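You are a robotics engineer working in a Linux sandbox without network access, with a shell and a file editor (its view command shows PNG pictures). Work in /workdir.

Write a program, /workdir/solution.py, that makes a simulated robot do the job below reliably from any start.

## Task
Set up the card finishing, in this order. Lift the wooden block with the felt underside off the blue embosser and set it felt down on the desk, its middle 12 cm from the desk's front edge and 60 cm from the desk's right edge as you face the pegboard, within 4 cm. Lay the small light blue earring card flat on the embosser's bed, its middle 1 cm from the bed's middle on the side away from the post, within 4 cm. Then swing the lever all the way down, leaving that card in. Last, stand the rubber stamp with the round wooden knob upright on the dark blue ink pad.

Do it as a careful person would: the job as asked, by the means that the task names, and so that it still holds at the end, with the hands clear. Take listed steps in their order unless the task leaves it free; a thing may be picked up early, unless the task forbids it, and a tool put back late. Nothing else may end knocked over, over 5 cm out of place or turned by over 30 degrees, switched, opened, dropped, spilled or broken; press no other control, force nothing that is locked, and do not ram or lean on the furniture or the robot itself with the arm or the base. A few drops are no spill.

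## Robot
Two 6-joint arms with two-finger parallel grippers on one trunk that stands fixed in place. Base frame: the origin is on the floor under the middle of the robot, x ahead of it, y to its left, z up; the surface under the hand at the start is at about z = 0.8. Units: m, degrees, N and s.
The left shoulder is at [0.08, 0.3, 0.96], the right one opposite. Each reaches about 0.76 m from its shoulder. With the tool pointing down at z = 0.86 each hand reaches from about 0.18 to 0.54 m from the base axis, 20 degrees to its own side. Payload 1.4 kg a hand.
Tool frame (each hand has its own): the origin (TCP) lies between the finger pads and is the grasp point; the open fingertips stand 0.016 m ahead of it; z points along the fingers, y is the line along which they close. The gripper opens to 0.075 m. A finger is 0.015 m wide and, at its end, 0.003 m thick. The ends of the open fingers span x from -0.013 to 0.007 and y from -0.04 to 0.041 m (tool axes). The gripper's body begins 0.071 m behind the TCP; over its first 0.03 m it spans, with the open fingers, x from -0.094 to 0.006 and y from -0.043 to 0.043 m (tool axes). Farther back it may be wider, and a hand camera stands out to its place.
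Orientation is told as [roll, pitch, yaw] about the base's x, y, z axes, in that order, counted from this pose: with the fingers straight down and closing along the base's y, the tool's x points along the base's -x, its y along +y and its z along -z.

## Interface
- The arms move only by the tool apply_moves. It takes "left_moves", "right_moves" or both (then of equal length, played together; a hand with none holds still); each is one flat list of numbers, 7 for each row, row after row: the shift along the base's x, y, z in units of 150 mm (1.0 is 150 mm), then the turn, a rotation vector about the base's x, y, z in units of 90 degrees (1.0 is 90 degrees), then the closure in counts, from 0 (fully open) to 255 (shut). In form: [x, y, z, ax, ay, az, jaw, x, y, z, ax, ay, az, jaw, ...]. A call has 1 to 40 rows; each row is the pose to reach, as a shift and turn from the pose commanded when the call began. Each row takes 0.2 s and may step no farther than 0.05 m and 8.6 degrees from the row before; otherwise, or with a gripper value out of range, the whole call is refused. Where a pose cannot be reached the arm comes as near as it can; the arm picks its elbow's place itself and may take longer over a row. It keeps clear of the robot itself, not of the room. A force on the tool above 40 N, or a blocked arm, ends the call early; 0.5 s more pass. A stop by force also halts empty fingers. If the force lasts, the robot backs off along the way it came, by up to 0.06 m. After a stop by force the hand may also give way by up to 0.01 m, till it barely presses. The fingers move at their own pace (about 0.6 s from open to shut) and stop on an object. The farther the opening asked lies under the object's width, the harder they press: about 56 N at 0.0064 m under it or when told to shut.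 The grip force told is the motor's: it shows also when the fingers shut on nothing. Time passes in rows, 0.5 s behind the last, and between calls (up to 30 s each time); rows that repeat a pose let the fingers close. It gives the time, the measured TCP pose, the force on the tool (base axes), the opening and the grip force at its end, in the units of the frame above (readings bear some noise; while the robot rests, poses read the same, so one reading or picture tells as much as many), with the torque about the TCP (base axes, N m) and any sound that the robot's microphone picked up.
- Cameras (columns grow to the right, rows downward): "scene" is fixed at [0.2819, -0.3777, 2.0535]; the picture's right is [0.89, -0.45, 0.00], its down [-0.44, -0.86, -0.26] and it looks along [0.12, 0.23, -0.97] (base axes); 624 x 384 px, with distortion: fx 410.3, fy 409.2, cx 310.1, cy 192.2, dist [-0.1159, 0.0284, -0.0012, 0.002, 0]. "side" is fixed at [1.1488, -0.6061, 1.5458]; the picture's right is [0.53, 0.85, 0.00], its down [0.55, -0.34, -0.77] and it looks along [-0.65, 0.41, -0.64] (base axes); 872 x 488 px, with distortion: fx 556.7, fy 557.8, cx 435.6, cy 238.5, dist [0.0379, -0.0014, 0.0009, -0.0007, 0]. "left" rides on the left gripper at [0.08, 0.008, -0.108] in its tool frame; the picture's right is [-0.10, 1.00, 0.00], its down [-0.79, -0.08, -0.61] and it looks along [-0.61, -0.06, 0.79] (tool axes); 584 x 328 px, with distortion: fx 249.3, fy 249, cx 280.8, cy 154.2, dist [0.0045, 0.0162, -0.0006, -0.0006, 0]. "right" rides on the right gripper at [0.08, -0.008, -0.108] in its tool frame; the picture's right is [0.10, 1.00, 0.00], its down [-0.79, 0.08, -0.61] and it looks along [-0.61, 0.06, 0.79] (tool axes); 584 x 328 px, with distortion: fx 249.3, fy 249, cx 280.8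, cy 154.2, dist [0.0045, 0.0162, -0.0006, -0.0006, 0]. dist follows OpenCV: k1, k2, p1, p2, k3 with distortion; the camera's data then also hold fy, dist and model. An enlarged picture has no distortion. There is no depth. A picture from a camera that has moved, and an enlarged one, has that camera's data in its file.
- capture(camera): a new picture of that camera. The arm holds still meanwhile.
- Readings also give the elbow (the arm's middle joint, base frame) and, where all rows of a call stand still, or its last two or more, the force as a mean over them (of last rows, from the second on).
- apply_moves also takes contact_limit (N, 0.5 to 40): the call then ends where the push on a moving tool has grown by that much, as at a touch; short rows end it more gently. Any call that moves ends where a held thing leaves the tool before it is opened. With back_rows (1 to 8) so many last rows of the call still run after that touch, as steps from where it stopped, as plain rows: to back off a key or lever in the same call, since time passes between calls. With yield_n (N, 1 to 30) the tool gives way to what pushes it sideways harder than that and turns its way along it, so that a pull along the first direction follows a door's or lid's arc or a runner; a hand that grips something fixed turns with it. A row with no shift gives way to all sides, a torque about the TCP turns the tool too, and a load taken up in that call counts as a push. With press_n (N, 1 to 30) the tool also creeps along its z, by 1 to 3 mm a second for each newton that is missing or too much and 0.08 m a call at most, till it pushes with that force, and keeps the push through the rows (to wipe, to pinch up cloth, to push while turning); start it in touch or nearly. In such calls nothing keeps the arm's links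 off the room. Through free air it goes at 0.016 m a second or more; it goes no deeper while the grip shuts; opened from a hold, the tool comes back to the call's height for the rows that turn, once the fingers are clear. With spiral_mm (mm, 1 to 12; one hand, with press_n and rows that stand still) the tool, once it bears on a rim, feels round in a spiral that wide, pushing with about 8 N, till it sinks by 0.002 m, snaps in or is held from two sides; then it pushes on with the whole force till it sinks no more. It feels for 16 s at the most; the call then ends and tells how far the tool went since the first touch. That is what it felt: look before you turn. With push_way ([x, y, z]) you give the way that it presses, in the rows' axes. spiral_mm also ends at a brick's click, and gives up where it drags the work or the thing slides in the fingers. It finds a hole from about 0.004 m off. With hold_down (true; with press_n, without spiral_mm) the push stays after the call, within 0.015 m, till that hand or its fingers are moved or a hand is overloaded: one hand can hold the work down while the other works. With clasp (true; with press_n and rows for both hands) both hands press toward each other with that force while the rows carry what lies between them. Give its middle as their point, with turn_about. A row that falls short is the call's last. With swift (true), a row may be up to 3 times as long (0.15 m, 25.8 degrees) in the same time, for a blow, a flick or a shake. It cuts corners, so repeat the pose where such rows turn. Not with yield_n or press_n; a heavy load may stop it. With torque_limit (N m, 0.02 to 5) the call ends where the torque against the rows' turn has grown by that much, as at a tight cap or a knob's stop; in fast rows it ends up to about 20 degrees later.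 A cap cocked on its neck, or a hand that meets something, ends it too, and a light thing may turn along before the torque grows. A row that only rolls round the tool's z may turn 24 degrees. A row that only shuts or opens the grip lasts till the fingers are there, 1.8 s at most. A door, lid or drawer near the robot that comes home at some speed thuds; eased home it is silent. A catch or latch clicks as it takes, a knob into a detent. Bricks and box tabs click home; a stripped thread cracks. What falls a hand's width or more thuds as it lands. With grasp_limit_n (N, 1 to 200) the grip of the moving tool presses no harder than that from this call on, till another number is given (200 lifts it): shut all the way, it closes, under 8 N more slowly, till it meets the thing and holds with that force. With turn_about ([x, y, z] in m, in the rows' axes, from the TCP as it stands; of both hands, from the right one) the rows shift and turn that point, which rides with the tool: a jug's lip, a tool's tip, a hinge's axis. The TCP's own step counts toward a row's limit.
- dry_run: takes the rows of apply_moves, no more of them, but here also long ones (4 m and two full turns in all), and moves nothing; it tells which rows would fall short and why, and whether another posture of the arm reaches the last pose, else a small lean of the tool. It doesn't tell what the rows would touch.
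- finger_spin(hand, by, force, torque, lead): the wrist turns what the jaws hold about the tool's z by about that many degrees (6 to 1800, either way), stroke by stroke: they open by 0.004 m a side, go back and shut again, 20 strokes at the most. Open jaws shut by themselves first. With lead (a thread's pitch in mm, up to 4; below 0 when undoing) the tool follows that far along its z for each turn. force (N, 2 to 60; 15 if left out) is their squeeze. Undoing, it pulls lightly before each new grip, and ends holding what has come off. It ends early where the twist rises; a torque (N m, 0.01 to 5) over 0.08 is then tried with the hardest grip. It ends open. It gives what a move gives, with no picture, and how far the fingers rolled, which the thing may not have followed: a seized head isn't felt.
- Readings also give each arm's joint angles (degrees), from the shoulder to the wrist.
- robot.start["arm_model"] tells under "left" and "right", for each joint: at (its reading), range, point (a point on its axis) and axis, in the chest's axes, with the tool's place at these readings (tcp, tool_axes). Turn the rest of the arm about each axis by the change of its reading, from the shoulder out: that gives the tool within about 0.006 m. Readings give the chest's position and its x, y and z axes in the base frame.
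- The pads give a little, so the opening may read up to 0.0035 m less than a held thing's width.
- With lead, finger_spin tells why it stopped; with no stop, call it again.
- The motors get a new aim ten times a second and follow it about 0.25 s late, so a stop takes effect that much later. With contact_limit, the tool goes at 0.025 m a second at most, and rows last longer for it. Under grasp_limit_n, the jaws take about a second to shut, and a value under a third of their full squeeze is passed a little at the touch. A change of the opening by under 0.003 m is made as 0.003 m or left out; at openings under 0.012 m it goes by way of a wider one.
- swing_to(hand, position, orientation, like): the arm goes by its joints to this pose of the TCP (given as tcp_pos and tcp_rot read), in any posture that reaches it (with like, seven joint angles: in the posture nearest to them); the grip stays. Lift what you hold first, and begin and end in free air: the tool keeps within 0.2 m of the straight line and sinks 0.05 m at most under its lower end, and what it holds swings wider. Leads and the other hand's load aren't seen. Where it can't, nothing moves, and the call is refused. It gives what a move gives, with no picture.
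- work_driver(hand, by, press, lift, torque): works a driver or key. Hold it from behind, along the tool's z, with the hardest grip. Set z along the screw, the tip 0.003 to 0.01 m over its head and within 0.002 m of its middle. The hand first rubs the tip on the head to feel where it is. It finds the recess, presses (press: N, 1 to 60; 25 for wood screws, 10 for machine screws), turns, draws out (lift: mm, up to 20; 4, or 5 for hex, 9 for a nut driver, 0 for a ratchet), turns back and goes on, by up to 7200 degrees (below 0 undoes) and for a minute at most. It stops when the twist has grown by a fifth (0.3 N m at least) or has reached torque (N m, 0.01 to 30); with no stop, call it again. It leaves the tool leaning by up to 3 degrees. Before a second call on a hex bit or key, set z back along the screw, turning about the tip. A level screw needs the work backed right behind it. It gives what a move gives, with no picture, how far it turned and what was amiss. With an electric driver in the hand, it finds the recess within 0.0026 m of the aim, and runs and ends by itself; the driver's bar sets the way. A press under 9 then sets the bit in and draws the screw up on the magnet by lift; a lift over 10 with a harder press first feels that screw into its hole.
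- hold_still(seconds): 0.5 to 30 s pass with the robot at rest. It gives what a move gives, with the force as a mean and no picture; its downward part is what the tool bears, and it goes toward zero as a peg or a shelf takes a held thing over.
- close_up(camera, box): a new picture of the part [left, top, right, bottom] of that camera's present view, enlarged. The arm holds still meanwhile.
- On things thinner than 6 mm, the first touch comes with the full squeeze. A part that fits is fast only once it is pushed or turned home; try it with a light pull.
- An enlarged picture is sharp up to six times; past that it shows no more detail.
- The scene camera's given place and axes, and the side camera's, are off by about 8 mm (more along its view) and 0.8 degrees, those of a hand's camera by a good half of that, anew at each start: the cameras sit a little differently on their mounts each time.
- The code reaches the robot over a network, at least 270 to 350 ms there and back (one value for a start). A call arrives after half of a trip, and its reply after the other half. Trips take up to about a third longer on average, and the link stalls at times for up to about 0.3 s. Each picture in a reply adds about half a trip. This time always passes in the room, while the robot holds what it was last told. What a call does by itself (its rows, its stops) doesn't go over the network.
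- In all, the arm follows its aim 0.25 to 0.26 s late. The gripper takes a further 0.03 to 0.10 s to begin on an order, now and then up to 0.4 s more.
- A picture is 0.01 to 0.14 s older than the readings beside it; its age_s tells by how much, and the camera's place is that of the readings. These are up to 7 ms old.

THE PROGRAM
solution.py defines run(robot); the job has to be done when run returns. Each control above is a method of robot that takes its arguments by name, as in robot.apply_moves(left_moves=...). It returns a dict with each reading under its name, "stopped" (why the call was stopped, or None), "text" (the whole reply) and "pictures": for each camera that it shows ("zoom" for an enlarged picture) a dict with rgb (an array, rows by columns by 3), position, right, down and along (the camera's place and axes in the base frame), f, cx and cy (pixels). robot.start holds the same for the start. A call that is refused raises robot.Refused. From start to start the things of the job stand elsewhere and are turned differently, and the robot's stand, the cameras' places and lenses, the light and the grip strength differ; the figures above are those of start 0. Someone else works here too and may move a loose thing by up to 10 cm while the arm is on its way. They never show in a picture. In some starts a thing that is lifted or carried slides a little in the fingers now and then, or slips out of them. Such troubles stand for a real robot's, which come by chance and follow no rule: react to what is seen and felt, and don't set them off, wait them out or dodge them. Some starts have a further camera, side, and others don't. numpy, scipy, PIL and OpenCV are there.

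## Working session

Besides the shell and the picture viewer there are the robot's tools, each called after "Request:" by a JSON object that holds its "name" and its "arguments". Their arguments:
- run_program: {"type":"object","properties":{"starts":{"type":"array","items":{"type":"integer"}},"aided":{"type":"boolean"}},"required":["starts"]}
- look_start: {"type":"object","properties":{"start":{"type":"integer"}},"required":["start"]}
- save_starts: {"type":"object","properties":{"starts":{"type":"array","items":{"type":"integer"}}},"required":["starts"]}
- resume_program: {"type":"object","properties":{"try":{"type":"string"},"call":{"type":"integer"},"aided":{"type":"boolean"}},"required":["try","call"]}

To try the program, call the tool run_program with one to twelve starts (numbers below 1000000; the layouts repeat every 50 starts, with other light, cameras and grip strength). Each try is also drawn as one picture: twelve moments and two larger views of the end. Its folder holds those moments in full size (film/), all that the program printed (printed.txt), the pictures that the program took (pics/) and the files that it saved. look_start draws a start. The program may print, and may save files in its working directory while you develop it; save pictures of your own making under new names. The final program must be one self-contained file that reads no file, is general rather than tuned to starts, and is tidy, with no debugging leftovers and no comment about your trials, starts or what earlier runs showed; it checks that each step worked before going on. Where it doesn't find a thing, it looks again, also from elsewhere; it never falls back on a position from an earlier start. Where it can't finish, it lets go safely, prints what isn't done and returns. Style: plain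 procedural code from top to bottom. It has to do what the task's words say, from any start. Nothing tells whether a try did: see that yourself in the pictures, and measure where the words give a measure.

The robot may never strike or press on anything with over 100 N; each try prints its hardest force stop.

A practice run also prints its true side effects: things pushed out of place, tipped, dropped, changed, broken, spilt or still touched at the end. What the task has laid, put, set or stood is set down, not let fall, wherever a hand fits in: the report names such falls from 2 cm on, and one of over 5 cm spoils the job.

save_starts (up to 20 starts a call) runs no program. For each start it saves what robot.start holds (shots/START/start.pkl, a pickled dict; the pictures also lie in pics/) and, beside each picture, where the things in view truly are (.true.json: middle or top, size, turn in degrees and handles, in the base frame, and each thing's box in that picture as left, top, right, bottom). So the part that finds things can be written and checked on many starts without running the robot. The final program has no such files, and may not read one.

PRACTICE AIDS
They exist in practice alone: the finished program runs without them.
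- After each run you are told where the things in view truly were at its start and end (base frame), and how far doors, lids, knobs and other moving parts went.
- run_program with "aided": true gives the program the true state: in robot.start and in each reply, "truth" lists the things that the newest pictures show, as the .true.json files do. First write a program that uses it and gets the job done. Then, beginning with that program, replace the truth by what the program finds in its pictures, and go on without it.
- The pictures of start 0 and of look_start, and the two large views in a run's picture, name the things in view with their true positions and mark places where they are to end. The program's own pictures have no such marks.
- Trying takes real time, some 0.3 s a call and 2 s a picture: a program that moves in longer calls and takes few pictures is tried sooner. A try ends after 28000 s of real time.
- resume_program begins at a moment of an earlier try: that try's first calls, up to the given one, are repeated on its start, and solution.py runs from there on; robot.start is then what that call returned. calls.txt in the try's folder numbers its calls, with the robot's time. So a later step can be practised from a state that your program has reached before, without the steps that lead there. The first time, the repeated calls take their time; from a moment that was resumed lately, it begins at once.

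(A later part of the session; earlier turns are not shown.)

```bash
cd /workdir && ls && wc -l src/* && cat build.sh && cat src/a_head.py src/b_motion.py
```

```text
build.sh
dev
pics
runs
shots
solution.py
src
src_bak_039
start0
  124 src/a_head.py
  257 src/b_motion.py
  312 src/c_vision.py
  688 src/d_task.py
 1381 total
#!/bin/bash
cd /workdir; cat src/a_head.py src/b_motion.py src/c_vision.py src/d_task.py > solution.py
if [ "$1" != final ]; then cat dev/wrap.py >> solution.py; echo "$1" >> solution.py; fi
python3 -c "import ast;ast.parse(open('solution.py').read())"
"""Card finishing: block off the embosser, card in, lever down, stamp onto the ink pad.

The fixed camera gives the layout. The arms are soft and their readings are off by
up to some centimetres, so each grasp and push is aimed with that hand's own camera.
Lengths are in metres and angles in degrees.
"""
import contextlib
import itertools

import cv2
import numpy as np
from scipy.optimize import least_squares
from scipy.spatial.transform import Rotation

DESK_Z = 0.8
UP = np.array([0.0, 0.0, 1.0])
TIP = np.array([0.0, 0.0, 0.016])      # the fingertips in the tool frame
OPEN = 0.075

robot = None
now = {}        # the latest readings
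aim = {}        # per hand: the commanded position and orientation
jaw = {}        # per hand: the commanded opening
origin = {}     # per hand that holds something: the pose at which that can be put back
white = {}      # per camera: the logarithm of the desk's colour
mount = {}      # per hand: how far its camera sits from the given place (tool frame)
world = {}      # where the desk's edges and the things were last seen
stood = {}      # per thing that has been put in its place: where the fixed camera showed it then


# ---------------------------------------------------------------- geometry

def turn(vector):
    """Rotation matrix of a rotation vector."""
    return cv2.Rodrigues(np.radians(np.asarray(vector, float)))[0]


def turn_vector(matrix):
    return Rotation.from_matrix(matrix).as_rotvec(degrees=True)


def heading(yaw):
    return np.array([np.cos(np.radians(yaw)), np.sin(np.radians(yaw)), 0.0])


def half_turn(angle):
    """The same line's angle between -90 and 90."""
    return (angle + 90) % 180 - 90


def apart(a, b):
    """Horizontal distance."""
    return float(np.hypot(a[0] - b[0], a[1] - b[1]))


def at_height(point, z):
    return np.array([point[0], point[1], z])


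def placed(thing, points):
    """Points of a thing's own frame in the base frame."""
    return thing['at'] + points @ turn([0, 0, thing['yaw']]).T


def pose(hand):
    """Measured position and orientation of the tool."""
    rot = Rotation.from_euler('xyz', now[hand + '_tcp_rot'], degrees=True).as_matrix()
    return np.array(now[hand + '_tcp_pos']), rot @ np.diag([-1.0, 1.0, -1.0])


def down(yaw, lean=0):
    """Fingers down and leaning toward yaw; the camera looks that way too."""
    return turn([0, 0, yaw]) @ turn([0, -lean, 0]) @ np.diag([-1.0, 1.0, -1.0])


def sideways(yaw, dip):
    """Fingers toward yaw, dipping below the level, one above the other; the camera is on their left."""
    return down(yaw, 90 - dip) @ turn([0, 0, 90])


def rounded_box(size, centre, radius=0.0, pitch=0.0):
    """Points that span a box with rounded edges."""
    corners = np.array(list(itertools.product((-1, 1), repeat=3))) * (np.array(size) / 2 - radius)
    if radius:
        ways = np.array([w for w in itertools.product(range(-2, 3), repeat=3) if any(w)], float)
        ways /= np.linalg.norm(ways, axis=1, keepdims=True)
        corners = (corners[:, None] + radius * ways).reshape(-1, 3)
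    return np.unique(corners.round(5), axis=0) @ turn([0, pitch, 0]).T + centre


# The embosser's frame: origin under the middle of its plate, x toward the post.
BED_Z = 0.012
PIVOT = np.array([0.051, 0.0, 0.030])
HANDLE = rounded_box((0.033, 0.030, 0.0105), (-0.004, 0, 0.1215), 0.0035, 49)
RIDGE = HANDLE[HANDLE[:, 2].argmax()] * [1, 0, 1]
CARD_SPOT = np.array([-0.015, 0.0, BED_Z])      # 1 cm from the bed's middle, away from the post

# Each thing as convex parts with their colours, standing on z = 0, long side along x.
SHAPES = {
    'card': [('light blue', rounded_box((0.060, 0.045, 0.001), (0, 0, 0.0005)))],
    'block': [('wood', rounded_box((0.070, 0.040, 0.023), (0, 0, 0.0225), 0.004))],
    'pad': [('dark blue', rounded_box((0.081, 0.057, 0.013), (0, 0, 0.0065), 0.003))],
    'stamp': [('wood', rounded_box((0.058, 0.029, 0.011), (0, 0, 0.013), 0.002)),
              ('wood', rounded_box((0.030, 0.030, 0.030), (0, 0, 0.063), 0.015)),
              ('wood', rounded_box((0.014, 0.014, 0.050), (0, 0, 0.038), 0.007))],
    'embosser': [('blue', rounded_box((0.130, 0.144, BED_Z), (0, 0, BED_Z / 2), 0.002)),
                 ('black', HANDLE)],
}

# A finger's cross sections: z, its reach along -x, its thickness (tool frame).
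FINGER = [(0.016, -0.006, 0.003), (0.0, -0.017, 0.007), (-0.033, -0.044, 0.022), (-0.06, -0.095, 0.03)]

# The room that each thing takes: boxes by their low and high corners, in its own frame.
BOXES = {
    'embosser': [((-0.065, -0.072, 0), (0.065, 0.072, BED_Z)), ((0.005, -0.02, 0.03), (0.065, 0.02, 0.09)),
                 ((-0.02, -0.016, 0.09), (0.04, 0.016, 0.138))],
    'card': [((-0.03, -0.023, 0), (0.03, 0.023, 0.001))],
    'block': [((-0.035, -0.02, 0), (0.035, 0.02, 0.034))],
    'pad': [((-0.043, -0.03, 0), (0.043, 0.03, 0.015))],
    'stamp': [((-0.031, -0.016, 0), (0.031, 0.016, 0.02)), ((-0.015, -0.015, 0.02), (0.015, 0.015, 0.078))],
}
OBSTACLES = ['embosser', 'block', 'pad', 'stamp']


# ---------------------------------------------------------------- the arms

STIFFNESS = np.array([60, 85, 1, 80, 10.5, 10, 10])         # N m a radian
FRICTION = np.array([0.2, 0.8, 0, 0.5, 0.3, 0.3, 0.5])      # how far each joint trails its command
WELL_BENT = 35      # with a straighter elbow, the joints' friction reads as a great force


def call(control, **arguments):
    reply = getattr(robot, control)(**arguments)
    now.update(reply)
    return reply


def joints(hand):
    return np.array(now[hand + '_joint angles'], float)


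def chain(hand, angles):
    """The tool's position and orientation at these joint angles, and each joint's axis and a point on it."""
    model = robot.start['arm_model'][hand]
    rot, offset = np.transpose(robot.start['chest axes']), np.array(robot.start['chest position'])
    axes, points = [], []
    for axis, point, change in zip(np.array(model['axis']), np.array(model['point']), angles - model['at']):
        axes.append(rot @ axis)
        points.append(offset + rot @ point)
        step = turn(axis * change)
        offset, rot = offset + rot @ (point - step @ point), rot @ step
    return offset + rot @ model['tcp'], rot @ np.transpose(model['tool_axes']), np.array(axes), np.array(points)


def solve(hand, position, rot):
    """Joint angles for a pose, and the least room that a joint has left.

    Where the pose is out of reach, the angles come as near as they can and the room is -1.
    """
    model = robot.start['arm_model'][hand]
    low, high = np.array(model['range'], float).T
    low[3] = 20
    angles = np.array([bearing(hand, position) * np.sign(model['axis'][0][2]), 30, 0, 90, 30, 90, 0], float)
    for _ in range(60):
        reached, turned, axes, points = chain(hand, angles)
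        miss = np.r_[position - reached, 0.2 * np.radians(turn_vector(rot @ turned.T))]
        if np.linalg.norm(miss) < 1e-4:
            return angles, np.minimum(angles - low, high - angles)[high > low].min()
        jacobian = np.c_[np.cross(axes, reached - points), 0.2 * axes].T
        jacobian *= np.where(miss @ jacobian > 0, angles < high, angles > low)      # without joints at their limits
        damping = (1e-5 + 0.2 * miss @ miss) * np.eye(6)
        step = np.degrees(jacobian.T @ np.linalg.solve(jacobian @ jacobian.T + damping, miss))
        angles = np.clip(angles + step * 25 / max(25, np.abs(step).max()), low, high)
    return angles, -1


def drawn_in(hand, position, rot):
    """Joint angles for a pose in free air, which is drawn toward the shoulder till the elbow is well bent."""
    for distance in np.arange(0, 0.15, 0.005):
        angles = solve(hand, position - distance * heading(bearing(hand, position)), rot)[0]
        if angles[3] > WELL_BENT:
            break
    return angles


def shoulder(hand):
    return np.add(robot.start['chest position'], robot.start['arm_model'][hand]['point'][0])


def bearing(hand, point):
    """The direction from the shoulder to a point."""
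    x, y = point[:2] - shoulder(hand)[:2]
    return np.degrees(np.arctan2(y, x))


def play(hand, path, hold=3, **options):
    """Sends the tool along a list of poses and keeps track of the commanded pose."""
    path = list(path) + [path[-1]] * hold
    closure = round(255 * (1 - jaw[hand] / OPEN))
    while path:
        position, rot = aim[hand]
        rows = []
        while path and len(rows) < 40 and np.linalg.norm(turn_vector(path[0][1] @ rot.T)) < 160:
            aim[hand] = path.pop(0)
            rows.append([*(aim[hand][0] - position) / 0.15, *turn_vector(aim[hand][1] @ rot.T) / 90, closure])
        try:
            reply = call('apply_moves', **{hand + '_moves': [float(v) for row in rows for v in row]}, **options)
        except robot.Refused:
            aim[hand] = position, rot
            raise
        if reply['stopped']:
            aim[hand] = pose(hand)
            if 'left the tool' in reply['stopped']:
                origin.pop(hand, None)
            raise RuntimeError(reply['stopped'])
        if 'out of reach' in reply['text']:
            raise RuntimeError('the arm fell short of a pose')


def eased(count):
    return (1 - np.cos(np.pi * np.arange(1, count + 1) / count)) / 2


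def line(hand, position, rot, step):
    """Rows from the commanded pose straight to another, gently started and ended."""
    start, start_rot = aim[hand]
    rotation = turn_vector(rot @ start_rot.T)
    count = int(1.6 * max(np.linalg.norm(position - start) / step, np.linalg.norm(rotation) / 8)) + 1
    return [(start + share * (position - start), turn(share * rotation) @ start_rot) for share in eased(count)]


def move(hand, position, rot, step=0.03, within=None):
    """Goes straight to a pose, leading each joint by its friction; with within, till the reading is that near."""
    goal, room = solve(hand, position, rot)
    if room == -1:
        raise RuntimeError('a pose is out of reach')
    for attempt in range(4):
        way = np.sign(goal - joints(hand)) * (np.abs(goal - joints(hand)) > 0.12)
        lead = way * FRICTION
        if attempt:
            trail = solve(hand, *aim[hand])[0] - joints(hand)
            lead = np.where(way == 0, trail, way * np.maximum(FRICTION, way * trail))
        play(hand, line(hand, *chain(hand, goal + lead)[:2], step))
        if within is None or np.linalg.norm(pose(hand)[0] - position) < within:
            return


def swing(hand, position, rot):
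    """A long move through free air by the joints, never dipping under the straight line."""
    start, (goal, room) = solve(hand, *aim[hand])[0], solve(hand, position, rot)
    if room == -1:
        raise RuntimeError('a pose is out of reach')
    for count in itertools.count(3, 2):
        path = [aim[hand]]
        for share in eased(count):
            point, turned = chain(hand, start + share * (goal - start))[:2]
            path.append((at_height(point, max(point[2], (1 - share) * aim[hand][0][2] + share * position[2])), turned))
        if all(np.linalg.norm(b[0] - a[0]) < 0.045 and np.linalg.norm(turn_vector(b[1] @ a[1].T)) < 8.3
               for a, b in zip(path, path[1:])):
            return play(hand, path[1:])


def reset_aim(hand):
    """Pressing and stops shift the commanded pose by an unknown amount; this makes it the measured pose."""
    measured = pose(hand)
    call('swing_to', hand=hand, position=now[hand + '_tcp_pos'], orientation=now[hand + '_tcp_rot'],
         like=now[hand + '_joint angles'])
    aim[hand] = measured


def grip(hand, opening, force=200):
    jaw[hand] = opening
    play(hand, [aim[hand]], hold=0, grasp_limit_n=force)


def holds(hand, width):
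    return abs(now[hand + '_finger_gap'] - width) < 0.007 and now[hand + '_gripper_force'] > 4


def set_down(hand, position, rot):
    """Lowers what the hand holds till it stands, then takes the push off."""
    for depth in (0.01, 0.02, 0.03, 0.04):
        move(hand, position - depth * UP, rot, step=0.005)
        if pose(hand)[0][2] > position[2] - depth + 0.006:
            return play(hand, line(hand, *pose(hand), 0.005))
    raise RuntimeError('nothing took the weight')


def box_distance(points, names):
    """Distance of points from the named things, below 0 inside them."""
    least = np.full(points.shape[:-1], 1.0)
    for name in names:
        if world.get(name):
            local = (points - world[name]['at']) @ turn([0, 0, world[name]['yaw']])
            for low, high in BOXES[name]:
                out = np.maximum(low - local, local - high)
                least = np.minimum(least, np.linalg.norm(np.maximum(out, 0), axis=-1) + np.minimum(out.max(axis=-1), 0))
    return least


def hand_points(opening):
    """Points all over the fingers, the gripper's body and its camera, in the tool frame."""
    heights, backs, thicknesses = np.array(FINGER)[::-1].T
    points = [(x, side * (opening / 2 + y), z) for z in np.linspace(-0.06, 0.005, 6) for side in (-1, 1)
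              for x in np.linspace(np.interp(z, heights, backs), 0.006, 4)
              for y in (0, np.interp(z, heights, thicknesses))]
    points += itertools.product(np.linspace(-0.094, 0.006, 6), np.linspace(-0.05, 0.05, 6), (-0.07, -0.1))
    points += itertools.product(np.linspace(0.03, 0.105, 4), (-0.025, 0, 0.025), (-0.097, -0.135))
    return np.array(points)


def in_reach(hand, position, rot):
    angles, room = solve(hand, position, rot)
    return room > 5 and angles[3] > WELL_BENT


def fits(hand, points, rot, opening, avoid, back=0.08):
    """Whether the hand gets to the points in this orientation, from farther back, clear of desk and things."""
    stations = [point - distance * rot[:, 2] for point in points for distance in (0, back)]
    beyond = [point + 0.008 * heading(bearing(hand, point)) for point in points]
    body = np.array(stations)[:, None] + hand_points(opening) @ rot.T
    return (body[..., 2].min() > DESK_Z and box_distance(body, avoid).min() > 0.006
            and all(in_reach(hand, station, rot) for station in stations + beyond))


def choose(hand, points, orientations, opening, avoid, back=0.08):
    for rot in orientations:
        if fits(hand, points, rot, opening, avoid, back):
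            return rot
    raise RuntimeError('no way to get the hand there')


def rise(hand, height):
    """Draws the hand back along its fingers, then up, as well as it can reach."""
    position, rot = pose(hand)
    back = position - rot[:, 2] * min(0.06, (height - position[2]) / max(-rot[2, 2], 0.1))
    for point in (back, at_height(back, height)):
        if pose(hand)[0][2] < height - 0.01:
            play(hand, line(hand, *chain(hand, drawn_in(hand, point, rot))[:2], 0.025))


def travel(hand, position, rot):
    """Gets the empty hand to a pose above the desk, over whatever stands in the way."""
    body = hand_points(OPEN)
    here = pose(hand)
    low = min(here[0][2], position[2])
    for height in (low, max(low, DESK_Z + 0.12), max(low, DESK_Z + 0.2)):
        raised = [drawn_in(hand, at_height(p, max(p[2], height)), r) for p, r in (here, (position, rot))]
        angles = [joints(hand), *raised, solve(hand, position, rot)[0]]
        swept = np.array([point + body @ turned.T for a, b in zip(angles, angles[1:])
                          for point, turned, _, _ in (chain(hand, a + s * (b - a)) for s in np.linspace(0, 1, 12))])
        if swept[12:24, :, 2].min() > DESK_Z + 0.02 and box_distance(swept[12:24], OBSTACLES).min() > 0.03:
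            break
    for station in angles[1:]:
        if np.abs(station - joints(hand)).max() > 3 or station is angles[-1]:
            swing(hand, *chain(hand, station)[:2])


def park(hand):
    """Takes the arm beside the robot, out of the fixed camera's way."""
    yaw = 80 * np.sign(shoulder(hand)[1])
    place = at_height(shoulder(hand) + 0.3 * heading(yaw), DESK_Z + 0.2)
    if apart(pose(hand)[0], place) > 0.03:
        rise(hand, DESK_Z + 0.13)
        travel(hand, place, down(yaw, 10))


def way_round(start, goal, avoid, margin):
    """The point to head for on the desk so as to get from start to goal past the named things."""
    edge = front_x(start[1])
    vias = [at_height((edge + x, y), DESK_Z) for x in np.arange(0.045, 0.27, 0.01)
            for y in np.arange(min(start[1], goal[1]) - 0.08, max(start[1], goal[1]) + 0.08, 0.01)]
    vias = np.array([at_height(goal, DESK_Z)] + [via for via in vias if apart(via, start) > 0.03])
    cost = 0.02 * (np.arange(len(vias)) > 0)
    for end in (start, goal):
        legs = at_height(end, DESK_Z) - vias
        crowding = np.maximum(margin - box_distance(vias + np.linspace(0, 1, 40)[:, None, None] * legs, avoid), 0)
        cost += np.linalg.norm(legs, axis=1) * (1 + 400 * crowding.mean(axis=0))
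    return at_height(vias[cost.argmin()], goal[2])
```

```bash
cd /workdir && cat src/d_task.py | head -520
```

```text
# ---------------------------------------------------------------- finding things

def capture(camera):
    return read_colours(call('capture', camera=camera)['pictures'][camera], camera)


def enlarged(picture, point):
    """A new picture of the part round a point. It is exposed for that part, so less of it is washed out."""
    half = np.array([110, 62])
    middle = np.clip(project(picture, point), half, np.array(picture['rgb'].shape[1::-1]) - half)
    reply = call('close_up', camera=picture['camera'], box=[int(v) for v in (*(middle - half), *(middle + half))])
    return read_colours(reply['pictures']['zoom'], picture['camera'])


def front_x(y):
    point, way = world['front']
    return point[0] + (y - point[1]) * way[0] / way[1]


def read_layout():
    """Finds the things in the fixed camera's last picture."""
    picture = dict(world['scene'], position=world['scene']['position'] + world['shift'])
    middle = np.array([front_x(0) + 0.19, 0, DESK_Z])
    world['embosser'] = locate(picture, 'embosser', middle, (0.16, 0.4))
    world['block'] = world['embosser'] and locate(picture, 'block', placed(world['embosser'], BED_Z * UP), 0.08)
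    if not world['block'] or box_distance(world['block']['at'], ['embosser']) > 0.005:
        world['block'] = locate(picture, 'block', middle - [0, 0.25, 0], (0.17, 0.22))
    world['pad'] = locate(unhidden(picture, 'pad'), 'pad', middle, (0.19, 0.55))
    world['stamp'] = locate(unhidden(picture, 'stamp'), 'stamp', middle + [0, 0.2, 0], (0.17, 0.3))
    world['card'] = locate(unhidden(picture, 'card'), 'card', middle - [0.02, 0.25, 0], (0.18, 0.45))


def seek(name):
    """Looks for a thing with the hands' cameras if the fixed one has missed it; gives it or None."""
    for hand, y in (('right', -0.12), ('left', 0.2), ('right', -0.45)):
        if not world[name]:
            travel(hand, np.array([front_x(y), y, DESK_Z + 0.22]), down(0, 3))
            middle = np.array([front_x(y) + 0.16, y, DESK_Z])
            world[name] = locate(unhidden(capture(hand), name), name, middle, (0.16, 0.22))
            park(hand)
    return world[name]


def overview():
    """A picture of the fixed camera with the arms out of the way."""
    for hand in ('left', 'right'):
        park(hand)
    world['scene'] = capture('scene')
    return world['scene']


def survey(*needed):
    """Looks over the desk and makes sure of the needed things."""
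    overview()
    read_layout()
    for name in needed:
        seek(name)
        known(name)


def known(name):
    if not world.get(name):
        raise RuntimeError(f'no sight of the {name}' + (' edge' if name in ('front', 'right') else ''))
    return world[name]


def look(hand, name, reach=0.12, height_doubt=0.008):
    """Finds a thing with the hand's camera, near where it was last seen; gives it and the picture."""
    near = known(name)['at']
    for _ in range(3):      # the exposure varies from picture to picture
        picture = capture(hand)
        found = locate(unhidden(picture, name), name, near, reach, height_doubt)
        if name == 'embosser' and not (found and found['agree'] > 0.68):
            found = locate_tilted(picture, name, near) or found
        if name == 'card' and not (found and found['agree'] > 0.9):
            found = best_of([found, locate(unhidden(enlarged(picture, near), name), name, near, reach, height_doubt)])
        if found:
            break
    world[name] = found
    return known(name), picture


def unmoved(name):
    """Whether the fixed camera shows a thing where it stood after it was put in its place."""
    return name in stood and apart(world[name]['at'], stood[name]) < 0.01


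def look_at_embosser():
    post = known('embosser')['at'] + [-0.07, -0.08, 0.1]
    rot = choose('right', [post], [down(50, lean) for lean in (15, 25, 35)], OPEN, OBSTACLES, 0.05)
    travel('right', post - 0.05 * rot[:, 2], rot)
    grip('right', OPEN)
    return look('right', 'embosser')


def close_in(hand, name, grasp_pose, back=0.08):
    """Looks at a thing from behind its grasp pose till the hand stands in line with it; gives that pose."""
    position, rot = grasp_pose(known(name))
    travel(hand, position - back * rot[:, 2], rot)
    for distance in (0.6 * back, None, None, None):
        position, rot = grasp_pose(look(hand, name)[0])
        here, turned = pose(hand)
        aside = np.linalg.norm(np.cross(position - here, rot[:, 2]))
        if distance is None and aside < 0.012 and np.linalg.norm(turn_vector(rot @ turned.T)) < 8:
            return position, rot
        if aside > 0.025:
            rise(hand, here[2] + 0.03)
            travel(hand, position - back * rot[:, 2], rot)
        else:
            move(hand, position - 0.6 * back * rot[:, 2], rot)
    raise RuntimeError(f'the {name} does not hold still')


def look_round():
    """Finds the desk's edges, and lines the fixed camera up with the right hand's."""
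    hand, world['shift'] = 'right', np.zeros(3)
    picture = overview()
    world['front'] = desk_edge(picture, np.array([0.3, 0.6, DESK_Z]), heading(-90), 1.3, 0.2)
    way = known('front')[1]
    inward = np.cross(UP, way)
    right = desk_edge(picture, np.array([front_x(-0.85) + 0.02, -0.85, DESK_Z]), inward, 0.35, 0.3)
    survey('embosser')
    seen = world['embosser']['at']
    shift = (look_at_embosser()[0]['at'] - seen) * [1, 1, 0]
    if np.linalg.norm(shift) > 0.06:
        raise RuntimeError('the embosser has been moved')
    world['shift'], world['front'] = shift, (world['front'][0] + shift, way)
    world['right'] = right and (right[0] + shift, right[1])
    read_layout()

    # From before the desk, the fixed camera takes the lower rim of the top for its edge.
    y = world['embosser']['at'][1] - 0.3
    for inside in (0.085, 0.12):
        travel(hand, np.array([front_x(y) + inside, y, DESK_Z + 0.06]), down(-90))
        edge = desk_edge(capture(hand), np.array([front_x(y + 0.06), y + 0.06, DESK_Z]), way, 0.16, 0.05)
        if edge:
            break
    if edge and (edge[0] - world['front'][0]) @ inward > 0.008:
        world['front'] = edge[0], way
    for y in (-0.6, -0.68):
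        if not world['right']:
            travel(hand, np.array([front_x(y) + 0.03, y, DESK_Z + 0.2]), down(-50, 10))
            world['right'] = desk_edge(capture(hand), np.array([front_x(y) + 0.02, -0.88, DESK_Z]), inward, 0.3, 0.2)
    known('right')


def take(hand, name, position, rot, width):
    """Grasps a thing and notes where it can be put back."""
    move(hand, position, rot, step=0.01, within=0.004)
    grip(hand, 0, force=30)
    if not holds(hand, width):
        raise RuntimeError(f'the fingers missed the {name}')
    origin[hand] = pose(hand)


def release(hand, opening):
    origin.pop(hand, None)
    grip(hand, opening)


# ---------------------------------------------------------------- the block

def block_goal():
    """12 cm from the desk's front edge and 60 cm from its right edge."""
    point, way = world['front']
    return point + way * (way @ (world['right'][0] - point) - 0.6) + 0.12 * np.cross(UP, way)


def block_grasp(block):
    yaw = half_turn(block['yaw'] - 60) + 60
    level = DESK_Z + BED_Z * (box_distance(at_height(block['at'], DESK_Z + 0.005), ['embosser']) < 0.005)
    for flip, lean in itertools.product((0, -180), (45, 50, 55, 30, 15, 0)):
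        rot = down(yaw + flip, lean)
        offset = 0.027 * UP + 0.007 * rot[:, 0] * [1, 1, 0]
        if fits('right', [at_height(block['at'], level) + offset], rot, 0.065, ['embosser', 'stamp']):
            return block['at'] + offset, rot
    raise RuntimeError('no way to get the hand to the block')


def carry_block(position, rot):
    hand, goal = 'right', block_goal()
    take(hand, 'block', position, rot, 0.039)
    stood.pop('block', None)
    offset = pose(hand)[0] - world['block']['at']
    twist = next((twist for twist in (0, 30, -30, 60, -60, 90, -90)
                  if solve(hand, goal + offset, turn([0, 0, twist]) @ rot)[1] > 5), 0)
    target, target_rot = goal + turn([0, 0, twist]) @ offset, turn([0, 0, twist]) @ rot
    lifted = at_height(pose(hand)[0], target[2] + 0.036)
    move(hand, lifted, rot, step=0.008, within=0.005)
    via = way_round(lifted, target, ['pad', 'stamp'], 0.055)
    move(hand, at_height(via, lifted[2]), target_rot, step=0.02)
    move(hand, target + 0.024 * UP, target_rot, step=0.015, within=0.005)
    set_down(hand, target, target_rot)
    release(hand, 0.065)


def block_in_place():
    if apart(world['block']['at'], block_goal()) < 0.025:
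        stood.setdefault('block', world['block']['at'])
    return unmoved('block')


def move_block():
    survey('embosser', 'block')
    if block_in_place():
        return
    if world['card'] and apart(world['card']['at'], block_goal()) < 0.075:
        slide_card_near_edge()
        survey('embosser', 'block')
    from_afar = world['block']['at']
    grip('right', 0.065)
    position, rot = close_in('right', 'block', block_grasp)
    if apart(world['block']['at'], block_goal()) < 0.012:      # seen from close by, it is there after all
        stood['block'] = from_afar
    else:
        carry_block(position, rot)
    survey('block')
    if not block_in_place():
        raise RuntimeError('the block is not at its place')


# ---------------------------------------------------------------- the card

PINCH_Y = -0.6      # beside the robot, where the right hand has room in front of the desk


def pad_on(point, rot):
    """The TCP that brings the lowest spot of the shut fingertips to a point."""
    return point - rot @ (TIP + [0.002, 0, 0])


def drag(hand, point, shift, rot, within):
    """Presses the shut fingertips lightly on a point of the card and draws it along."""
    press = dict(hold=0, press_n=3, push_way=[0, 0, -1])
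    move(hand, pad_on(point, rot) + 0.008 * UP, rot, step=0.012, within=0.004)
    start_aim = aim[hand][0]
    try:
        play(hand, [aim[hand]] * 8, **press)
        start = fingertip(hand)
        if abs(start[2] - point[2]) > 0.015:
            raise RuntimeError('the fingertips did not land on the card')
        for gain in (1, 0.7, 0.7, 0.7, 0.7, 0.7, 0.7):
            left = (start + shift - fingertip(hand)) * [1, 1, 0]
            if np.linalg.norm(left) < within:
                break
            play(hand, line(hand, aim[hand][0] + gain * left, aim[hand][1], 0.015), **press)
        slack = start_aim + (fingertip(hand) - start) * [1, 1, 0]
        play(hand, line(hand, slack + 0.006 * UP, aim[hand][1], 0.015), hold=0)
    finally:
        play(hand, line(hand, aim[hand][0] + 0.07 * UP, aim[hand][1], 0.02), hold=0)
        reset_aim(hand)


def fingertip(hand):
    position, rot = pose(hand)
    return position + rot @ TIP


def slide_card_near_edge():
    """The card is too thin to be picked off the desk, so it is first slid to the front edge."""
    hand = 'right'
    grip(hand, 0)
    for _ in range(14):
        card = known('card')['at']
        goal = np.array([front_x(PINCH_Y) + 0.05, PINCH_Y, card[2]])
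        leg = way_round(card, goal, OBSTACLES, 0.055) - card
        longest = 0.08 if apart(card, shoulder(hand)) > 0.53 else 0.25      # far out, the hand has to lean low
        ahead = card + leg * longest / max(np.linalg.norm(leg), longest)
        stations = np.linspace(card, ahead, 4) + 0.016 * UP
        yaws = (0, -30, 30, 60, 90) if card[1] > -0.4 else (-45, 0)
        orientations = [down(yaw, lean) for yaw in yaws for lean in range(0, 50, 8)]
        try:
            rot = choose(hand, stations, orientations, 0, OBSTACLES)
        except RuntimeError:
            rot = choose(hand, stations[[0, -1]], orientations, 0, ['embosser', 'stamp'])
        travel(hand, pad_on(card, rot) - 0.06 * rot[:, 2], rot)
        seen = look(hand, 'card')[0]['at']
        if abs(seen[1] - goal[1]) < 0.025 and seen[0] < goal[0] + 0.025:
            return
        if apart(seen, card) < 0.03 and in_reach(hand, seen + 0.016 * UP, rot):
            shift = ahead - at_height(seen, ahead[2])
            drag(hand, seen - 0.006 * shift / np.linalg.norm(shift), shift, rot, 0.012)
            world['card']['at'] = seen + shift
    raise RuntimeError('the card does not follow the fingers')


def get_card_ready():
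    """Slides the card aside while the desk is still clear of the block."""
    survey('embosser', 'card')
    slide_card_near_edge()


def slide_card_over_edge():
    """Slides the card till a part of it juts out; gives how far inside the edge its middle lies."""
    lean = world['view lean'] = 20 - world.get('view lean', 20)      # each new attempt views it past another glare
    hand, rot = 'right', down(-90, lean)
    grip(hand, 0)
    for _ in range(6):
        near = known('card')['at']
        travel(hand, np.array([front_x(near[1]) + 0.08, near[1] + 0.02, DESK_Z]) - 0.08 * rot[:, 2], rot)
        card, picture = look(hand, 'card')
        if abs(card['at'][1] - PINCH_Y) > 0.045:
            raise RuntimeError('the card has been moved')
        behind = np.array([front_x(card['at'][1]), card['at'][1] + 0.09, card['at'][2]])
        edge = desk_edge(without(levelled(picture, card['tilt']), 'card'), behind, heading(-90), 0.22, 0.04)
        if edge is None:
            raise RuntimeError("the desk's edge is not in sight")
        inward = np.cross(UP, edge[1])
        inside = (card['at'] - edge[0]) @ inward
        extent = ((placed(card, SHAPES['card'][0][1]) - card['at']) @ inward).max()
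        wanted = np.clip(extent - 0.019, 0.006, 0.011)
        if inside < wanted + 0.0035:
            return inside
        shift = -inward * (inside - wanted if inside < 0.06 else inside - 0.035)
        drag(hand, card['at'] + 0.009 * inward, shift, rot, 0.002)
        card['at'] = card['at'] + shift
    raise RuntimeError('the card does not come over the edge')


def pinch_card(inside):
    """Takes the jutting part by its faces; gives the card's corners in the tool frame."""
    hand = 'right'
    yaw = np.interp(front_x(PINCH_Y), (0.24, 0.34), (0, 10))      # keeps the wrist within its range
    rot = sideways(yaw, 12)
    grip(hand, 0.036)
    travel(hand, known('card')['at'] + [-0.04, 0, 0.11], rot)
    for height in (0.075, None):
        card, picture = look(hand, 'card', 0.07, 0.02)
        corners = placed(card, SHAPES['card'][0][1])
        jut = np.maximum(card['at'][0] - inside - corners[:, 0], 0) + 1e-6
        target = card['at'] + [-inside - 0.017, 0, 0.006]
        target[1] = np.average(corners[:, 1], weights=jut)
        if height:
            rot = turn([*np.clip(card['tilt'], -7, 7), 0]) @ rot
            move(hand, target + [-0.015, 0, height], rot)
    move(hand, target + [-0.04, 0, 0.045], rot)
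    move(hand, target - 0.035 * heading(yaw), rot, step=0.012, within=0.004)
    move(hand, target, rot, step=0.006, within=0.003)
    grip(hand, 0, force=20)
    for _ in range(3):
        if now[hand + '_finger_gap'] > 0.004:                     # a fingertip has caught on the desk
            move(hand, pose(hand)[0] - 0.002 * heading(yaw), rot, step=0.002)
    origin[hand] = target + [0.075, 0, 0.012], sideways(yaw, 40)
    held = (corners - at_height(pose(hand)[0], card['at'][2])) @ sideways(yaw, 0)
    move(hand, target + [0.005, 0, 0.018], rot, step=0.006)
    move(hand, target + [0.06, 0, 0.035], sideways(yaw, 25), step=0.012)
    return held


def put_card_on_bed(held):
    hand, dip = 'right', 30
    length = held[:, 2].max()
    spot = placed(world['embosser'], CARD_SPOT)
    carry_z = DESK_Z + 0.028 + length * np.sin(np.radians(45))
    block = known('block')['at']
    move(hand, np.array([front_x(PINCH_Y) + 0.14, PINCH_Y + 0.04, carry_z]), sideways(-5, 45), step=0.02)
    move(hand, np.array([block[0] + 0.07, block[1] - 0.05, carry_z]), sideways(15, 45), step=0.025)
    yaw = world['embosser']['yaw'] + 42
    move(hand, at_height(spot + [-0.035, -0.09, 0], carry_z + 0.005), sideways(yaw, 38), step=0.02)
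    embosser, _ = look(hand, 'embosser')
    level = turn([*embosser['tilt'], 0])
    flat = held.mean(axis=0) @ sideways(yaw, 0).T
    far_end = placed(embosser, CARD_SPOT) - flat + length * heading(yaw)
    rot = sideways(yaw, dip)
    target = far_end - length * rot[:, 2]
    move(hand, target - 0.03 * heading(yaw) + 0.012 * UP, level @ rot, step=0.012)
    move(hand, target + 0.008 * UP, level @ rot, step=0.008, within=0.004)
    move(hand, target - 0.002 * UP, level @ rot, step=0.004)
    release(hand, 0.022)
    tip = fingertip(hand)
    steep = level @ sideways(yaw, 55)
    move(hand, tip - 0.028 * heading(yaw) + 0.003 * UP - steep @ TIP, steep, step=0.004)
    world['card'] = dict(at=placed(embosser, CARD_SPOT), yaw=0)
    rise(hand, DESK_Z + 0.11)


def see_card_on_bed():
    """Gives the card if it lies on the bed, and notes whether it is in, at its spot."""
    embosser, picture = look_at_embosser()
    card = card_on_plate(picture, embosser) or card_on_plate(enlarged(picture, embosser['at']), embosser)
    world['card in'] = card and apart(card['at'], placed(embosser, CARD_SPOT)) < 0.028
    return card


def card_on_bed():
    """Whether the card is on the bed; if it lies well off its spot there, it is first slid to it."""
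    hand = 'right'
    for _ in range(4):
        card = see_card_on_bed()
        if not card or world['card in']:
            return bool(card)
        shift = (placed(world['embosser'], CARD_SPOT) - card['at']) * [1, 1, 0]
        shift *= 1 - 0.008 / np.linalg.norm(shift)
        point = card['at'] - [0.005, 0, 0]
        rot = choose(hand, [at_height(p, DESK_Z + BED_Z + 0.016) for p in (point, point + shift)],
                     [sideways(yaw, dip) for dip in (60, 50, 40) for yaw in (40, 20, 60, 0, -20)], 0, OBSTACLES, 0.06)
        grip(hand, 0)
        travel(hand, pad_on(point, rot) - 0.06 * rot[:, 2], rot)
        drag(hand, point, shift, rot, 0.005)
    raise RuntimeError('the card does not come to its spot on the bed')


def lay_card():
    survey('embosser', 'block')
    if (world.get('card lifted') or not world['card']) and card_on_bed():
        return
    seek('card')
    slide_card_near_edge()
    move_block()      # in case it has been shifted
    seek('card')
    inside = slide_card_over_edge()
    world['card lifted'] = True
    put_card_on_bed(pinch_card(inside))
    if not card_on_bed():
        raise RuntimeError('the card is not on the bed')


# ---------------------------------------------------------------- the lever

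INWARD = 0.002       # the aim lies on the post's side of the ridge, where a miss doesn't slide off the lever
ASTRIDE = 0.008      # the opening with which the fingertips sit astride the handle's ridge
DOWN = 40.5          # the least angle that the readings give for the lever at its stop
SAG = 0.00022        # by how many metres a newton the readings overrate a push downward


def over_handle(hand, tip, yaw, angle):
    """The orientation for pushing on the lever at this angle: the fingers close along it.

    The hand leans as little as it can across the handle's ridge; while the
    load is still light, it gains reach by leaning along the ridge instead.
    """
    side = np.sign(shoulder(hand)[1])
    cant = np.interp(angle, (0, 30), (18, -3))
    roll = min(90, side * (bearing(hand, tip + [0, 0.047 * side, 0]) - yaw) + 108 + 0.35 * cant)
    for lean in range(0, 45):
        rot = turn([0, 0, yaw]) @ turn([0, -lean, 0]) @ turn([-side * cant, 0, 0]) @ down(side * roll)
        angles, room = solve(hand, tip + 0.008 * UP - rot @ TIP, rot)
        if room > 0 and angles[3] > 30:
            return rot
    raise RuntimeError('the lever is out of reach')


def pushing(hand, tip, rot, force):
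    """The pose to command, so far beyond the real one that the soft joints push with this force."""
    angles = solve(hand, tip - rot @ TIP, rot)[0]
    _, _, axes, points = chain(hand, angles)
    return chain(hand, angles + np.degrees(np.cross(axes, tip - points) @ force / STIFFNESS))[:2]


def reach_handle(hand, inward):
    """Brings the fingertips down astride the handle's ridge, by so much nearer to the post."""
    ridge = placed(world['embosser'], RIDGE)
    rot = over_handle(hand, ridge + 0.04 * UP, world['embosser']['yaw'], 0)
    travel(hand, ridge + 0.04 * UP - rot @ TIP, rot)
    for height in (0.02, 0.012, -0.005):
        embosser, _ = look(hand, 'embosser', 0.12 if height > 0.015 else 0.02)
        ridge = placed(embosser, RIDGE + [inward, 0, 0])
        rot = over_handle(hand, ridge + max(height, 0.012) * UP, embosser['yaw'], 0)
        move(hand, ridge + height * UP - rot @ TIP, rot, step=0.008, within=0.002 if height > 0 else None)


def stroke(hand, arm, *legs):
    """Pushes on the lever at the end of an arm from its pivot, through legs from one force and angle to another.

    Gives the angle reached, and how far the fingertips have slid outward along the arm.
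    """
    yaw = world['embosser']['yaw']
    pivot, axis = placed(world['embosser'], PIVOT), heading(yaw - 90)
    path = []
    for force, angle in np.vstack([np.linspace(*leg) for leg in legs]):
        tip = pivot + turn(angle * axis) @ arm
        way = turn(np.interp(angle, (0, 30), (-4, 1)) * axis) @ -UP
        path.append(pushing(hand, tip, over_handle(hand, tip, yaw, angle), force * way))
    play(hand, line(hand, *path[0], 0.012) + path[1:], hold=1)
    offset = fingertip(hand) + SAG * force * UP - pivot
    offset -= (offset - arm) @ axis * axis
    return (np.degrees(np.arctan2(np.cross(arm, offset) @ axis, arm @ offset)),
            np.linalg.norm(offset) - np.linalg.norm(arm))


def seat_fingers(hand):
    """Wedges the fingertips lightly on the ridge; gives the arm from the lever's pivot to them."""
    inward = INWARD
    for _ in range(5):
        reach_handle(hand, inward)
        embosser = world['embosser']
        pivot, ridge = placed(embosser, PIVOT), placed(embosser, RIDGE)
        angle, _ = stroke(hand, fingertip(hand) - pivot, [(2, 0), (8, 0), 7])
        arm, wedged = fingertip(hand) + SAG * 8 * UP - pivot, now[hand + '_gripper_force'] > 0.8
        beyond = (fingertip(hand) - ridge) @ heading(embosser['yaw'])
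        with contextlib.suppress(RuntimeError):      # ease off, or the robot takes the handle for a held thing
            stroke(hand, arm, [(4, 0), (-1, 0), 3])
        if wedged and angle < 8:
            return arm
        inward += -0.003 if beyond > 0 else 0.003
        leave_lever(hand)
    raise RuntimeError('the fingertips find no seat on the handle')


def press_lever(hand, arm):
    """Swings the lever in one stroke, pushes harder till it gives no more, and lets it come back."""
    angle, slid = stroke(hand, arm, [(1, 0), (15, 0), 7], [(16, 0), (26, 45), 27], [(26, 45), (26, 45), 2])
    before, force = 0, 26
    while np.linalg.norm(now[hand + '_contact_force']) < 29:      # from a harder push the robot backs off by itself
        if angle > 56 or slid < -0.022 or now[hand + '_contact_force'][2] < 10:
            raise RuntimeError('the fingertips slid off the handle')
        if angle < before + 0.7 and angle > DOWN or force > 35:
            stroke(hand, arm, [(force, 45), (21, 45), 6], [(21, 44), (12, 0), 24], [(10, 0), (-3, 0), 6])
            break
        try:
            before, (angle, slid) = angle, stroke(hand, arm, [(force, 45), (force + 2.5, 45), 3])
        except RuntimeError as stop:
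            if 'blocked' in str(stop):                            # the arm has given all it has
                break
            raise
        force += 2.5
    if angle < DOWN:
        raise RuntimeError('the lever does not go all the way down')
```

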